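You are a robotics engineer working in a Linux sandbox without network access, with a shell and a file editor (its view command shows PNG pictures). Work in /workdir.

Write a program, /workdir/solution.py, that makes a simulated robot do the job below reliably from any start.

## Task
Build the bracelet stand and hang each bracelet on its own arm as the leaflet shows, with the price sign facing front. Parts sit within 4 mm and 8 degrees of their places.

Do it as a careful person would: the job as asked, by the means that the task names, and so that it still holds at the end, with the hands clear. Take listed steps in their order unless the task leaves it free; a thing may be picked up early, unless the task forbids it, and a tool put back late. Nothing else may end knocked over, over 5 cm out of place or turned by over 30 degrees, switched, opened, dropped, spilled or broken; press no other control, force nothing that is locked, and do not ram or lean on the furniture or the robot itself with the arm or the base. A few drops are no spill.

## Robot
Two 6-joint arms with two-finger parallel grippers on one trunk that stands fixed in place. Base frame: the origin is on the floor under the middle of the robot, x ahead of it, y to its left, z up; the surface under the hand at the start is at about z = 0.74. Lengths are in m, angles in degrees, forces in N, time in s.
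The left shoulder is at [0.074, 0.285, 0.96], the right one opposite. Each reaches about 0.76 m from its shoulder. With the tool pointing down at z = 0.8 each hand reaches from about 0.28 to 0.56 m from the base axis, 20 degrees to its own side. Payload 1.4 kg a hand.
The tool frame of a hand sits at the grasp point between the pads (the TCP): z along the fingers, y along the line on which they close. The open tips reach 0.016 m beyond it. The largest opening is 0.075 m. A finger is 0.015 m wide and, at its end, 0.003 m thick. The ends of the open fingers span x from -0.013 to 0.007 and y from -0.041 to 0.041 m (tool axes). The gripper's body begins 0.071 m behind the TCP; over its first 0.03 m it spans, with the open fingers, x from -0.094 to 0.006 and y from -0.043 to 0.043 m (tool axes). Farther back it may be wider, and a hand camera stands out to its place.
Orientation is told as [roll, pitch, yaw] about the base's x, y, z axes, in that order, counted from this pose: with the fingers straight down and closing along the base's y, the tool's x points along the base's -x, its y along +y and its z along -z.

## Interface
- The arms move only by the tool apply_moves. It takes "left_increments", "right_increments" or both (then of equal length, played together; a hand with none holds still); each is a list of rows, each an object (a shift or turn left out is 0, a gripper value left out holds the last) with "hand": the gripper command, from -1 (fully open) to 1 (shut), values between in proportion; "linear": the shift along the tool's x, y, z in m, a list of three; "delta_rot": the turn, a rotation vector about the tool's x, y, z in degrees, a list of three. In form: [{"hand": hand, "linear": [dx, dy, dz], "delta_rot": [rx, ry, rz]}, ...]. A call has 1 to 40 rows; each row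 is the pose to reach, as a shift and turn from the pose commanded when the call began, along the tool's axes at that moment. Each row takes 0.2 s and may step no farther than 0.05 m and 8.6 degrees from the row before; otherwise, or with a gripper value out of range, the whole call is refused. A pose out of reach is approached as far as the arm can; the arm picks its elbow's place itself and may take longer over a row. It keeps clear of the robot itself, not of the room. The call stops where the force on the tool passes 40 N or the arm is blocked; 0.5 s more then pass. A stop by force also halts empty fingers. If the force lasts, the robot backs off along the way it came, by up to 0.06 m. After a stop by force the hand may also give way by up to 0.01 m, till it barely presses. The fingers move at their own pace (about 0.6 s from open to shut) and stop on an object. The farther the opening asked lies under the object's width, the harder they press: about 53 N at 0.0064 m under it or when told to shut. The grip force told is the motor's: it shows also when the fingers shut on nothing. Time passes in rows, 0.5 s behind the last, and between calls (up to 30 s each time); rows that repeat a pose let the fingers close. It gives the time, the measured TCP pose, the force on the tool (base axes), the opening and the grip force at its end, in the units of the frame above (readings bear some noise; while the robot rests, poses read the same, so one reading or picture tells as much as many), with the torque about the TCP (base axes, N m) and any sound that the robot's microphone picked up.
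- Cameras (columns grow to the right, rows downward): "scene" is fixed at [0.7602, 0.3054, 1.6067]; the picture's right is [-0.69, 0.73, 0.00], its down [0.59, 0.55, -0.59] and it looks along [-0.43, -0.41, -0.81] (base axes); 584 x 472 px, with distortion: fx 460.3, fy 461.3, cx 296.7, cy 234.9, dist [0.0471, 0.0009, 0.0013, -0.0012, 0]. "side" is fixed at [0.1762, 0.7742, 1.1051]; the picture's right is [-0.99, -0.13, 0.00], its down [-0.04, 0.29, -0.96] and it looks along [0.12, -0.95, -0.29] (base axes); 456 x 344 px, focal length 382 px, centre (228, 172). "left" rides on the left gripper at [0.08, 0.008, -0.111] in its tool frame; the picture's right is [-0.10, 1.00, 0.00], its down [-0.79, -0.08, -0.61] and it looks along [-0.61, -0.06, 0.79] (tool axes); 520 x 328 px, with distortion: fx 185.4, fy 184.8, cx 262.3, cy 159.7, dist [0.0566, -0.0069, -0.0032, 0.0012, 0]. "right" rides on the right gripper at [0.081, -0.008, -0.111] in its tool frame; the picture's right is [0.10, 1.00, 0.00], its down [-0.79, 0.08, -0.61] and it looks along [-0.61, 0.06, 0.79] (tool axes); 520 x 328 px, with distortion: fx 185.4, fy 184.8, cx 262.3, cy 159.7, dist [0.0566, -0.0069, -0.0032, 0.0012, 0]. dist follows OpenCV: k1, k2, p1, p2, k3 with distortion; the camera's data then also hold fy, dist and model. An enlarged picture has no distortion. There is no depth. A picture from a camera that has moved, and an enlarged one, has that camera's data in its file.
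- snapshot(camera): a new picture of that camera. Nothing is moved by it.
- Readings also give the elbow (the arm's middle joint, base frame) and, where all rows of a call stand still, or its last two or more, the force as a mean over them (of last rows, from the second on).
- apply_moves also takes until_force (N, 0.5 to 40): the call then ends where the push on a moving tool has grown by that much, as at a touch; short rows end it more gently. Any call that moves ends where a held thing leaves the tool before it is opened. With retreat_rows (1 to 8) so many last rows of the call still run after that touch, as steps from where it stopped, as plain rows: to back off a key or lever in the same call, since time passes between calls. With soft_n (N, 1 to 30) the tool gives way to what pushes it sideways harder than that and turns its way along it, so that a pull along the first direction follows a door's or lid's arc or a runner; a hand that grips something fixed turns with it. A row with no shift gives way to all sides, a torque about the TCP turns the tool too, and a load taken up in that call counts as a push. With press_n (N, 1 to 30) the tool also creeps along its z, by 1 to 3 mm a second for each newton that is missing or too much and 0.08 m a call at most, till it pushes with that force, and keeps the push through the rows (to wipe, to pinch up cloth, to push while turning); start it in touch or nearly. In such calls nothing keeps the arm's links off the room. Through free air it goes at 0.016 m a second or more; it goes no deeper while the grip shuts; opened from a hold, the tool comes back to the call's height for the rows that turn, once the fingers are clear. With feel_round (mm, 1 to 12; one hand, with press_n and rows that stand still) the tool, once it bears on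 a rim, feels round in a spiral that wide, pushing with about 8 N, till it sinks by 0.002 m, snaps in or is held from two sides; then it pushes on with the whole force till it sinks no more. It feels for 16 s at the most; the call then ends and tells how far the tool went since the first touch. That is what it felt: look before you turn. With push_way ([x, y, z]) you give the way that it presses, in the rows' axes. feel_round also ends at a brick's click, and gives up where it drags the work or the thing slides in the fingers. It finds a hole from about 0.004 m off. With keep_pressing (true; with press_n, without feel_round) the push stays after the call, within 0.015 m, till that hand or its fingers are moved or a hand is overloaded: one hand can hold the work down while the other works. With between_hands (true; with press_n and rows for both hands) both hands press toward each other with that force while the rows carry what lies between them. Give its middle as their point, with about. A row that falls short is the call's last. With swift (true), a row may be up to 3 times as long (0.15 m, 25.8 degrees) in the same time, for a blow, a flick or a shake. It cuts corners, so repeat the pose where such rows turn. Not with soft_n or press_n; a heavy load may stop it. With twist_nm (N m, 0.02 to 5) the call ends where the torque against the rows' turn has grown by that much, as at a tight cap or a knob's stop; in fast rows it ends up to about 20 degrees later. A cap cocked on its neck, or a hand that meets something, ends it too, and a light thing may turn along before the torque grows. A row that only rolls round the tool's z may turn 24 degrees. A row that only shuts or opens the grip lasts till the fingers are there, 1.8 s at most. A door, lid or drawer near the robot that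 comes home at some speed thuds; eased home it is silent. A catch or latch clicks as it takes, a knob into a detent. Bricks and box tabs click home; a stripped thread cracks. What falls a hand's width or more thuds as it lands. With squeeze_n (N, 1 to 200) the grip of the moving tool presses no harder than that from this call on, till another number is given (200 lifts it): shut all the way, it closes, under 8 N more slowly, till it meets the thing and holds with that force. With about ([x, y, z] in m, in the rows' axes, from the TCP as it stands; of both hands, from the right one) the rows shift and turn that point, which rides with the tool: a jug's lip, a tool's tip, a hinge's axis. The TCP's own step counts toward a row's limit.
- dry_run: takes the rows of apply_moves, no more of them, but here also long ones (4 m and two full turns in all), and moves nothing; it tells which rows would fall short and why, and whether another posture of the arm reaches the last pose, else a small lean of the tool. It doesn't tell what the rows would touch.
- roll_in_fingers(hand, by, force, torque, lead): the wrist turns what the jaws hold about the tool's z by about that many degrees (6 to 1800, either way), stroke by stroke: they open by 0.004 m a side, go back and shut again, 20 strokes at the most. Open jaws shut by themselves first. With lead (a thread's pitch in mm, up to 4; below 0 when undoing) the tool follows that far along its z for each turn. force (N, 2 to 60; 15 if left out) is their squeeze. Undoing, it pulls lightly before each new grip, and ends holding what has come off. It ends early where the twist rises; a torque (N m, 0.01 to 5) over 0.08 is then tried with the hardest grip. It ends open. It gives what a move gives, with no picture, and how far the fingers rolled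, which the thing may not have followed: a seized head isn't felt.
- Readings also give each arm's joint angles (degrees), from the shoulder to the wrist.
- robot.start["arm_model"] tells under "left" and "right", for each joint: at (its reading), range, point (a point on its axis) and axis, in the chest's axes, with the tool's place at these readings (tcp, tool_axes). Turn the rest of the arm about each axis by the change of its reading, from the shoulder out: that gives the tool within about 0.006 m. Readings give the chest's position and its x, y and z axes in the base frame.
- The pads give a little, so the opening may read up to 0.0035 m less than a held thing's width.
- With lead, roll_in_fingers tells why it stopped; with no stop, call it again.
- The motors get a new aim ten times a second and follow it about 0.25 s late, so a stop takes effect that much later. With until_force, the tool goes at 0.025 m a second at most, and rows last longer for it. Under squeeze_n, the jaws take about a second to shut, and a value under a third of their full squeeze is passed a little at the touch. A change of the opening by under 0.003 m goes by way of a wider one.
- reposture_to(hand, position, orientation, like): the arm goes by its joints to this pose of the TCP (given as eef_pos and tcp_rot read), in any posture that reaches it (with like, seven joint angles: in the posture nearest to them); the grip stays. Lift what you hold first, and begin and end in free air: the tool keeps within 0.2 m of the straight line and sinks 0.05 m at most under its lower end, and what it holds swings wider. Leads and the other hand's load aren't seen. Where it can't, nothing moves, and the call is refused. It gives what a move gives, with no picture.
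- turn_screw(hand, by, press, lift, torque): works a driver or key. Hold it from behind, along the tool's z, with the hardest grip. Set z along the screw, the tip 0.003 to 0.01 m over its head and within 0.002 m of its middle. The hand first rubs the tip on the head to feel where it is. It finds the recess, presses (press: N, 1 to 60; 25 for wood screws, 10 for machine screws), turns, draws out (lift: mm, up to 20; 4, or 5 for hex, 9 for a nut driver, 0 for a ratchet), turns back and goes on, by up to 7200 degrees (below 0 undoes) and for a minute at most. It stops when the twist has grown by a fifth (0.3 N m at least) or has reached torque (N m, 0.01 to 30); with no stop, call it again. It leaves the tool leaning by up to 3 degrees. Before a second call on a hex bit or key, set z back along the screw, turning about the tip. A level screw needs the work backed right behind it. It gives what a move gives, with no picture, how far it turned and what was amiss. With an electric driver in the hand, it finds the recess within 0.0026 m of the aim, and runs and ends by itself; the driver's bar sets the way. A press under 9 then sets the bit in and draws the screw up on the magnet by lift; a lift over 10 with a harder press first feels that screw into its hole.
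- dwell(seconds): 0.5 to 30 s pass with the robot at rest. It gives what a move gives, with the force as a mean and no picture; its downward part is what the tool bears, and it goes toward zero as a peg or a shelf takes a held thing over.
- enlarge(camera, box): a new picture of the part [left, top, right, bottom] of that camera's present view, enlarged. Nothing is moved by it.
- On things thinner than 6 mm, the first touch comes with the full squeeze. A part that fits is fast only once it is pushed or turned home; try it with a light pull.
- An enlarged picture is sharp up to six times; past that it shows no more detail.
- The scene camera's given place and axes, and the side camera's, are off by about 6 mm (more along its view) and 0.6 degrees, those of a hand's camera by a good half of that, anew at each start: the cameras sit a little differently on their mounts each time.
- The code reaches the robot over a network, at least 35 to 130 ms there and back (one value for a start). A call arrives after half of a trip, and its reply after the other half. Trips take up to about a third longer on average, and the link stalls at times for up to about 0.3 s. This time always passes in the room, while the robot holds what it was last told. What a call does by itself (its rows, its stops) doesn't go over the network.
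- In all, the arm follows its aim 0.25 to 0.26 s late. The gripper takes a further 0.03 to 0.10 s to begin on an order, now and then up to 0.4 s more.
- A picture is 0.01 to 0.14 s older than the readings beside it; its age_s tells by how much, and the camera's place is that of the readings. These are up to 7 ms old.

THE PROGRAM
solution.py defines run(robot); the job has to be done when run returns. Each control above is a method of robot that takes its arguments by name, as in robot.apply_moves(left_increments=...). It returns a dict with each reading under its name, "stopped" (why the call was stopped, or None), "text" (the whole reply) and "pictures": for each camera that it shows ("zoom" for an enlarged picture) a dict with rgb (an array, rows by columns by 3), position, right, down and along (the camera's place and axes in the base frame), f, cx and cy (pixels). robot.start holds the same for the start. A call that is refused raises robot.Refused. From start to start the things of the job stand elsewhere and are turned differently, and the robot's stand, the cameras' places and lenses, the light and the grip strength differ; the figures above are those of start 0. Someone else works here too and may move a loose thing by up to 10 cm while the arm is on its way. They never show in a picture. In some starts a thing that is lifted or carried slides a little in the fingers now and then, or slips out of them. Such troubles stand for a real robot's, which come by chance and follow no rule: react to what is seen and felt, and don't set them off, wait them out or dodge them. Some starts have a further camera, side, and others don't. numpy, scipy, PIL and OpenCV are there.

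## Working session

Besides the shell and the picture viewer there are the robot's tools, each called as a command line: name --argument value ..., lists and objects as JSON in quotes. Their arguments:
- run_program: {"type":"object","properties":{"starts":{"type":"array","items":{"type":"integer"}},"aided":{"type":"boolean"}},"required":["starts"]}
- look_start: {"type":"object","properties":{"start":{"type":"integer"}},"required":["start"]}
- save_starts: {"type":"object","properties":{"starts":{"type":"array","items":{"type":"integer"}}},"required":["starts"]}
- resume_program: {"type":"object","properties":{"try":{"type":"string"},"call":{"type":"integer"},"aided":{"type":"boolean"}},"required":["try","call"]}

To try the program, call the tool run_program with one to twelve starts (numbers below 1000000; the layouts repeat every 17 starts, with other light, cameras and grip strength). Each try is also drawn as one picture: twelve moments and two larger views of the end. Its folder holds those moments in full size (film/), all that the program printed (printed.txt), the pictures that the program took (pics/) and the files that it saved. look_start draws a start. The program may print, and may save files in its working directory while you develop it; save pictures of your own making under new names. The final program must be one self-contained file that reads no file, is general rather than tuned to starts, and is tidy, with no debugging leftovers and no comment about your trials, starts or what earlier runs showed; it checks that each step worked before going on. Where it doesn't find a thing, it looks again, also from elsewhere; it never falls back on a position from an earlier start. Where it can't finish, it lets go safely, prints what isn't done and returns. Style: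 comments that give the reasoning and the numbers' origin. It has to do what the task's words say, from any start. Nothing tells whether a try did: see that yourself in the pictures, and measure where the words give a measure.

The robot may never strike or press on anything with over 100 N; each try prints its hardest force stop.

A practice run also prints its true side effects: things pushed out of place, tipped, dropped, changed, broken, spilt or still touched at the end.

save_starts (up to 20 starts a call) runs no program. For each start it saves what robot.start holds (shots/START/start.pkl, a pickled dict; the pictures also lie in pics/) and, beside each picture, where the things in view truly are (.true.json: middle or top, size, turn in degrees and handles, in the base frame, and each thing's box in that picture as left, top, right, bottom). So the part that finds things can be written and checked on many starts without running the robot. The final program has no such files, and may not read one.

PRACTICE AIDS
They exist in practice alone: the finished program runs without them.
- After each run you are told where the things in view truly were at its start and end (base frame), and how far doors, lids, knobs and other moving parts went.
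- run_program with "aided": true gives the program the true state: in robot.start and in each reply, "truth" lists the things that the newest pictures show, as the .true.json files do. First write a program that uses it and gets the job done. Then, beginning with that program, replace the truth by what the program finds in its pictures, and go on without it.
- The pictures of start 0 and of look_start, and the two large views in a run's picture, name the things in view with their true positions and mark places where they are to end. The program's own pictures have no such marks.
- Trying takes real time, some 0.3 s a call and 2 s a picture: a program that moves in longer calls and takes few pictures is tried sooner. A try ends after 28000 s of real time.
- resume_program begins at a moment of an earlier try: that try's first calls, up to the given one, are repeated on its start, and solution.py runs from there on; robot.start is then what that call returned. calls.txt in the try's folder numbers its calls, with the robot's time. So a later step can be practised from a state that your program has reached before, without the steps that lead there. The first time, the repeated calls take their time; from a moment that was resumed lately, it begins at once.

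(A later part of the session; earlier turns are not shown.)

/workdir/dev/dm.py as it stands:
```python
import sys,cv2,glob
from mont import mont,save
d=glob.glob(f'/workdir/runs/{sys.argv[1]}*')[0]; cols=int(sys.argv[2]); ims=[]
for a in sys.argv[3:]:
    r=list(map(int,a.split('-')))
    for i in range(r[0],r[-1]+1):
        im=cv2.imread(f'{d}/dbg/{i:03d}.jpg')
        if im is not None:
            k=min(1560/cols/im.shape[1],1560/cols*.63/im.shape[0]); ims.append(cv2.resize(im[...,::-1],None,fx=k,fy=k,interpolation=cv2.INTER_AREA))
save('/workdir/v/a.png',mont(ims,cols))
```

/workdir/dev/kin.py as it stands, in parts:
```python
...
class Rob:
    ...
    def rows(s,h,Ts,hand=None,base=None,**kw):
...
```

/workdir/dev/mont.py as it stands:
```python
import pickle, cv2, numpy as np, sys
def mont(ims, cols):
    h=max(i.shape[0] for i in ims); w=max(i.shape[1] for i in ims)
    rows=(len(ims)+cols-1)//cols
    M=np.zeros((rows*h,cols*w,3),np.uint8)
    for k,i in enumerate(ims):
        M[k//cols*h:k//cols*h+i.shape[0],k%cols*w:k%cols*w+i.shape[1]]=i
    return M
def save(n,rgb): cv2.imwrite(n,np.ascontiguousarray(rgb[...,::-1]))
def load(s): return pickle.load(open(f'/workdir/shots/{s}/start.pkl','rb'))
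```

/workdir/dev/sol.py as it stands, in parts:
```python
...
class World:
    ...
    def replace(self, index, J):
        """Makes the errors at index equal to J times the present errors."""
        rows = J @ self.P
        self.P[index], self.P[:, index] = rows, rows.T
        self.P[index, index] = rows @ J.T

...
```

```bash
cd /workdir; for s in 40 48 62 43 49; do tail -1 runs/033_start$s/printed.txt | cut -c1-400; done; for s in 48 62; do echo == $s; grep -n -B9 -A3 "^RECOVER" runs/033_start$s/log.txt | grep -v "seek\|checkpoint" | cut -c1-170; done
```

```text
[c55 p8 the tall post is not in its place] tall:35 medium:33 short:31 bar:44 bar:36 [c265 p84 left arm: stopped in row 17 (left hand): the held thing left the tool; the commanded pose is now the measured one] [c265 p84 the bar has not been found] [c300 p89 the bar is not in its place] bar:28 cone:76 sign:123 pink:32 blue:33 black:27 green:42 orange:34 red:47 | calls 817 cpu 96 real 1792
tall:37 medium:30 short:36 bar:53 bar:33 bar:32 cone:33 [c298 p96 right arm: pose out of reach] [c298 p96 the sign has no grasp that brings it to its place] sign:37 pink:26 blue:27 black:24 green:27 orange:29 red:27 | calls 577 cpu 68 real 1170
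short:27 medium:28 tall:37 bar:37 bar:33 bar:31 [c245 p83 right arm: pose out of reach] cone:46 sign:87 pink:25 blue:26 orange:26 red:59 black:25 black:20 black:17 green:48 | calls 668 cpu 128 real 1588
tall:69 medium:34 short:34 bar:42 bar:31 bar:31 cone:29 sign:96 pink:31 blue:38 black:35 green:38 orange:29 red:34 | calls 653 cpu 71 real 1531
tall:40 medium:34 short:32 bar:34 bar:33 bar:77 cone:51 sign:40 pink:33 pink:22 blue:25 black:32 green:29 orange:33 red:31 | calls 639 cpu 85 real 1407
== 48
306-DONE cone 33 [0.  0.2 0.2 0.1 0.3 0. ]
308-pick c290 t682 cpu29 right cost 8.7 at [42.6  7.7  9.9] sign
309-  p94 c293 right f191 sign True 0.98/0.92/42 moved 5.3/0.5 +1/1
310-  p95 c295 right f308 sign True 1.00/1.00/61 moved 4.0/0.4 +1/1
311-  >> 296 dry_run ['every row is in reach']
312-  slide c297 miss [-2.1  0.4 -1.6] 0.9 deg Fz -0 w 17.0 
313-  p96 c298 right f259 sign True 0.62/0.42/73 moved 4.7/0.6 +1/1
314-Trying again: right arm: pose out of reach
315:RECOVER 298 right arm: pose out of reach
318-Trying again: the sign has no grasp that brings it to its place
319:RECOVER 298 the sign has no grasp that brings it to its place
321-  >> 299 dry_run ['every row is in reach']
322-  TRUTH 300 bracelet price sign [-3.  0.  0.  0.]
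== 62
237-  slide c236 miss [-0.8  0.1  0.3] 0.2 deg Fz -0 w 29.6 
238-  p80 c237 right f324 cone True 0.98/0.96/117 moved 1.7/0.5 +3/4
239-  slide c238 miss [-0.8 -0.8 -0.5] 0.1 deg Fz -1 w 29.6 
240-  slide c240 miss [ 1.2 -0.   0.8] 0.3 deg Fz -1 w 15.0 kg 0.10
241-  p81 c241 right f304 cone True 0.96/0.92/104 moved 0.8/0.6 +3/5
242-plug c241 t542 cpu26 right cost 3.0 at [24.2 -0.3 58.3] cone
243-  p82 c244 right f301 cone True 0.98/0.98/100 moved 0.4/0.1 +0/3
244-  p83 c245 right f191 base True 1.00/1.00/99 moved 17.2/1.6; cone True 0.98/0.96/62 moved 0.2/0.1 +2/2
245-Trying again: right arm: pose out of reach
246:RECOVER 245 right arm: pose out of reach
249-plug c245 t553 cpu28 right cost 5.3 at [24.5 -0.3 58.2] cone
```

```bash
cd /workdir; sed -n 319,372p runs/033_start48/log.txt | grep -v "nudge" | cut -c1-150; echo; sed -n 20,60p runs/033_start40/log.txt | grep -v nudge | cut -c1-170; python dev/dm.py 033_start48 3 94-99
```

```text
RECOVER 298 the sign has no grasp that brings it to its place
checkpoint 298 t 704.1
  >> 299 dry_run ['every row is in reach']
  TRUTH 300 bracelet price sign [-3.  0.  0.  0.]
  >> 301 dry_run ['every row is in reach']
  >> 322 dry_run ['every row is in reach']
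  >> 325 dry_run ['every row is in reach']
  >> 328 dry_run ['every row is in reach']
  >> 331 dry_run ['every row is in reach']
   seek sign 0.89 [ 642.2 -168.7  753.2] True
checkpoint 334 t 790.5
pick c334 t790 cpu36 right cost 4.9 at [19.2  5.1 43.5] sign
  p97 c336 right f191 sign True 0.97/0.91/33 moved 3.3/1.6 +1/1
  p98 c338 right f360 sign True 1.00/1.00/66 moved 1.7/2.2 +1/1
  slide c339 miss [-1.   0.4 -1.3] 0.3 deg Fz -1 w 17.0 
  p99 c340 right f334 sign True 1.00/1.00/66 moved 1.5/0.5 +1/1
  slide c341 miss [-2.8  0.5 -3. ] 0.6 deg Fz -1 w 17.0 
  TRUTH 343 parts block [-9. -1.  0.  0.]
  slide c343 miss [ 1.6 -0.6  3. ] 0.6 deg Fz 0 w 2.1 kg 0.09
  p100 c344 right f297 sign True 0.73/0.71/82 moved 1.5/1.2 +0/1
plug c344 t815 cpu36 right cost 0.6 at [17.4  4.2 42.3] sign
  p101 c347 right f301 sign True 0.75/0.68/81 moved 1.2/0.7 +3/4
  p102 c348 right f191 base True 0.99/0.97/128 moved 0.1/0.0; sign True 0.91/0.87/53 moved 4.5/5.3 +2/3
  p103 c350 right f379 sign True 0.97/0.71/101 moved 1.1/0.7; base True 0.97/0.93/207 moved 1.4/0.2 +3/3
  p104 c351 scene f3824 sign True 0.94/0.70/93 moved 1.6/0.4; base True 0.89/0.79/194 moved 0.8/0.1 +3/3
go_and_see c351 t831 cpu38 left sign base
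  p105 c353 left f191  +5/5
  p106 c354 left f554 sign True 0.97/0.81/153 moved 1.7/1.5; base True 0.99/0.94/285 moved 0.6/0.2 +3/3
   doubt 0.38
   offset [-1.7  3.9 25.5]
  p107 c356 right f375 sign True 0.93/0.80/106 moved 0.2/0.1; base True 0.95/0.90/162 moved 0.7/0.1 +3/3
  p108 c357 left f554 sign True 0.99/0.97/155 moved 0.8/0.5; base True 0.99/0.93/286 moved 0.4/0.1 +3/3
   doubt 0.30
   offset [-3.7  5.3 25.5]
   lowered [-0.2 -0.2  8.7]
  slide c364 miss [-0.2  0.4 -0.8] 0.1 deg Fz -1 w 2.1 kg 0.09
   wiggled [-0.2 -0.2  6.8]
  slide c365 miss [-0.7  0.8 -1.1] 0.2 deg Fz -2 w 2.1 kg 0.09
   wiggled [-0.3 -0.6  4.8]
  slide c366 miss [0.8 0.4 1.8] 0.1 deg Fz 1 w 2.1 kg 0.09
   pushed 0 [-0.6  0.4 -0.2]
  p109 c367 right f407 sign None 0.00/0.00/0 moved 0.1/0.0; base True 1.00/1.00/65 moved 0.7/0.2 +3/3
  p110 c368 left f551 sign True 1.00/1.00/92 moved 1.0/0.4; base True 0.99/0.96/221 moved 0.9/0.1 +3/3
   doubt 0.41
   offset [ 0.3  0.7 -1.6]
  slide c370 miss [ 1.4  0.3 -0.2] 0.2 deg Fz -0 w 17.0 
  p111 c371 right f359 sign True 0.96/0.92/49 moved 1.4/0.6 +4/4
DONE sign 37 [-0.   0.2 -0.3 -0.4 -0.1 -0.2]

   seek cone 0.88 [ 550.2 -100.5  740. ] False
checkpoint 37 t 94.3
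pick c37 t94 cpu10 right cost 0.1 at [69.6  0.  45.4] tall post
  p1 c39 right f191 tall post True 0.95/0.93/85 moved 4.1/0.5 +1/1
  p2 c41 right f196 tall post True 1.00/1.00/93 moved 1.9/0.3 +1/1
  slide c42 miss [0.7 0.5 3. ] 0.2 deg Fz -0 w 38.5 
  p3 c43 right f191 tall post True 1.00/1.00/94 moved 1.3/0.2 +1/1
  slide c44 miss [-1.   0.3 -0.3] 0.3 deg Fz -1 w 38.5 
  slide c46 miss [1.8 0.2 1.4] 0.2 deg Fz -1 w 23.4 kg 0.85
   along 0.96 3.5
  p4 c48 right f191 tall post True 1.00/1.00/80 moved 0.9/0.6 
plug c48 t126 cpu10 right cost 0.0 at [68.5  0.  46.9] tall post
  p5 c50 right f191 tall post False 0.00/0.00/0 moved 0.0/0.0 
  p6 c51 scene f1474 tall post False 0.00/0.00/0 moved 0.0/0.0 
go_and_see c51 t132 cpu11 left tall post
  p7 c53 left f191  +0/1
  p8 c54 left f271 tall post False 0.00/0.00/0 moved 0.0/0.0 
Trying again: the tall post is not in its place
RECOVER 55 the tall post is not in its place
checkpoint 55 t 148.6
   seek tall post 0.64 [ 165.8 -458.4  954.5] False
go_and_see c71 t197 cpu14 left tall post
  p9 c74 left f191  
   seek tall post 0.93 [ 149.8 -440.1  920.7] False
checkpoint 74 t 210.2
plug c74 t210 cpu15 right cost 0.0 at [111.4   1.9 104.6] tall post
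  p10 c79 right f201 tall post True 0.97/0.92/105 moved 5.1/2.0 
  p11 c80 right f191 base True 1.00/1.00/49 moved 3.2/0.4; tall post True 0.98/0.96/99 moved 0.9/0.3 +1/1
  p12 c82 right f1133 tall post True 1.00/1.00/178 moved 2.9/1.6; base None 0.00/0.00/0 moved 2.0/0.2 +1/1
  p13 c83 scene f3002 tall post True 0.99/0.97/245 moved 4.1/0.8; base True 0.98/0.96/275 moved 1.4/0.4 +1/1
go_and_see c83 t236 cpu15 left tall post base
  p14 c85 left f191  +3/3
  p15 c86 left f771 tall post True 0.95/0.86/307 moved 0.6/0.8; base True 0.95/0.87/174 moved 0.9/0.4 +1/1
   doubt 0.29
   offset [-4.8  8.8 29.9]
```

View /workdir/v/a.png

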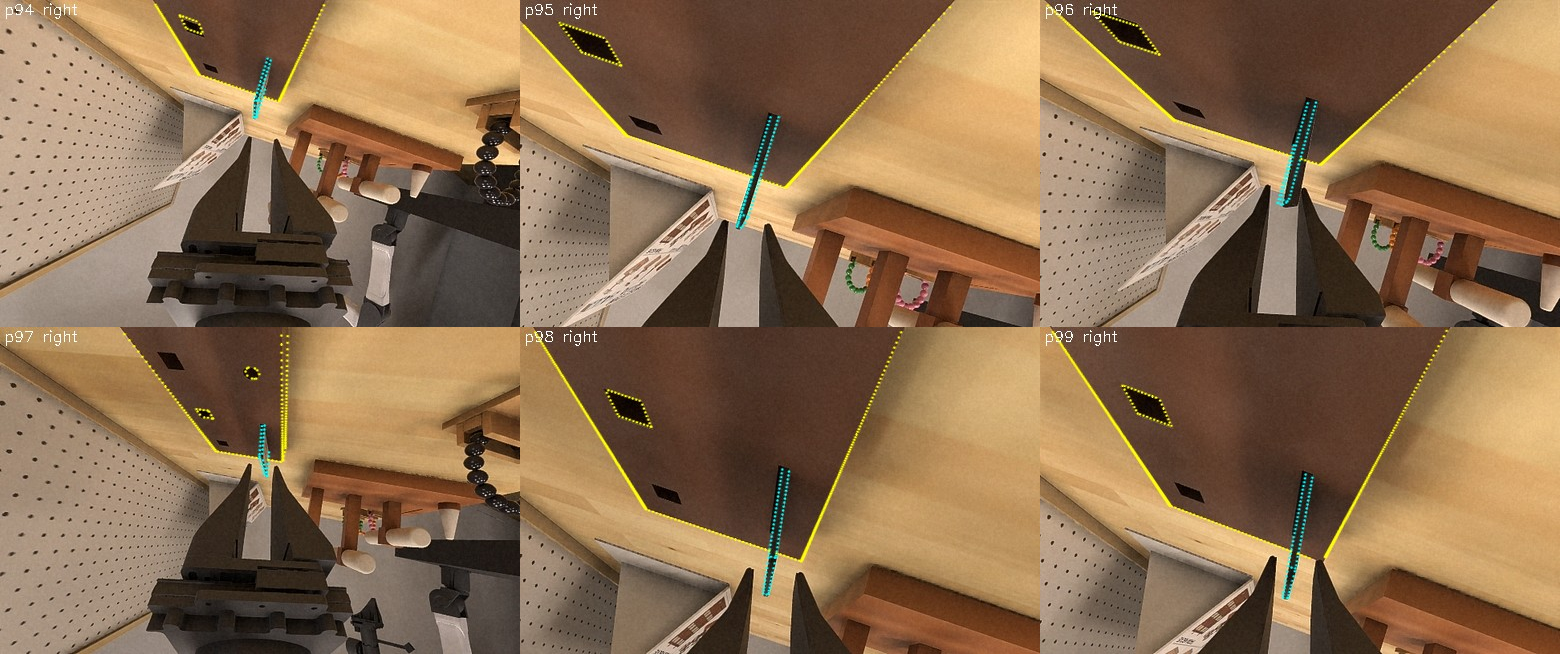

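```bash
cd /workdir; cat > dev/t52.py <<'E'
import re,glob,sys,collections
tot=collections.Counter(); rows=[]
for d in sorted(sum((glob.glob(f'/workdir/runs/{r}*') for r in sys.argv[1:]),[])):
    for l in open(d+'/log.txt'):
        m=re.match(r'\s+p(\d+) c\d+ (\w+) f(\d+) (.*)',l)
        if not m: continue
        for k,v,s,w,n,mv,an in re.findall(r'([a-z ]+) (True|False|None) ([\d.]+)/([\d.]+)/(\d+) moved ([\d.]+)/([\d.]+)',m[4]):
            k=k.strip(); q=.6*float(s)+.4*float(w); tot[k.split()[-1],v]+=1
            if v=='True' and q<0.72: rows.append((k,m[2],d[-11:].replace('_start',':'),m[1],s,w,n,mv,an))
for r in sorted(rows): print(*r)
print(sorted(tot.items()))
E
python dev/t52.py 033 | cut -c1-900
```

```text
bar left 033:36 191 0.69 0.52 231 0.9 0.3
bar left 033:36 192 0.76 0.51 214 1.7 0.2
bar left 033:39 65 0.83 0.54 114 0.3 0.1
bar left 033:48 157 0.77 0.39 186 0.7 0.2
bar right 033:39 58 0.82 0.56 396 0.1 0.1
bar right 033:39 60 0.78 0.54 371 0.4 0.5
bar right 033:42 181 0.82 0.51 186 1.7 0.1
bar right 033:49 39 0.85 0.51 101 1.6 0.2
bar right 033:62 175 0.88 0.31 217 0.3 0.1
bar right 033:62 176 0.88 0.35 172 1.9 0.1
base right 033:43 26 0.89 0.46 100 2.5 0.5
black right 033:36 182 0.75 0.65 83 1.2 1.4
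black right 033:40 196 0.71 0.54 80 0.8 0.9
black right 033:49 178 0.76 0.62 80 0.5 2.4
black right 033:50 158 0.64 0.51 70 1.9 1.4
black right 033:62 181 0.75 0.61 93 0.5 0.1
green left 033:36 194 0.76 0.62 70 0.8 0.5
green left 033:39 156 0.71 0.47 68 2.1 0.5
green left 033:42 156 0.79 0.52 78 0.3 0.9
green left 033:43 169 0.68 0.46 87 1.4 0.3
green left 033:43 170 0.64 0.45 85 0.4 0.1
orange left 033:40 224 0.71 0.63 76 0.6 1.4
orange left 033:42 171 0.78 0.61 49 0.7 2.4
orange left 033:52 161 0.74 0.51 27 0.4 0.1
orange left 033:52 211 0.70 0.47 64 0.4 0.3
pink left 033:48 123 0.76 0.59 45 0.5 0.4
pink right 033:49 150 0.70 0.40 23 1.3 0.7
pink right 033:50 123 0.82 0.53 33 1.1 0.6
red right 033:50 193 0.73 0.41 56 0.2 0.1
red right 033:50 195 0.65 0.55 62 2.6 8.8
sign right 033:48 96 0.62 0.42 73 4.7 0.6
sign scene 033:50 116 0.75 0.34 48 5.2 0.3
tall post right 033:43 10 0.84 0.51 249 0.1 0.1
tall post right 033:62 71 0.00 0.00 1 1.4 0.2
[(('bar', 'False'), 6), (('bar', 'None'), 5), (('bar', 'True'), 732), (('base', 'False'), 35), (('base', 'None'), 19), (('base', 'True'), 362), (('black', 'None'), 5), (('black', 'True'), 129), (('blue', 'True'), 110), (('cone', 'False'), 11), (('cone', 'None'), 1), (('cone', 'True'), 141), (('green', 'None'), 3), (('green', 'True'), 113), (('orange', 'None'), 1), (('orange', 'True'), 128), (('pink', 'True'), 116), (('post', 'False'), 6), (('post', 'None'), 74), (('post', 'True'), 533), (('red', 'False'), 1), (('red', 'True'), 127), (('sign', 'False'), 3), (('sign', 'None'), 2), (('sign', 'True'), 170)]
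```

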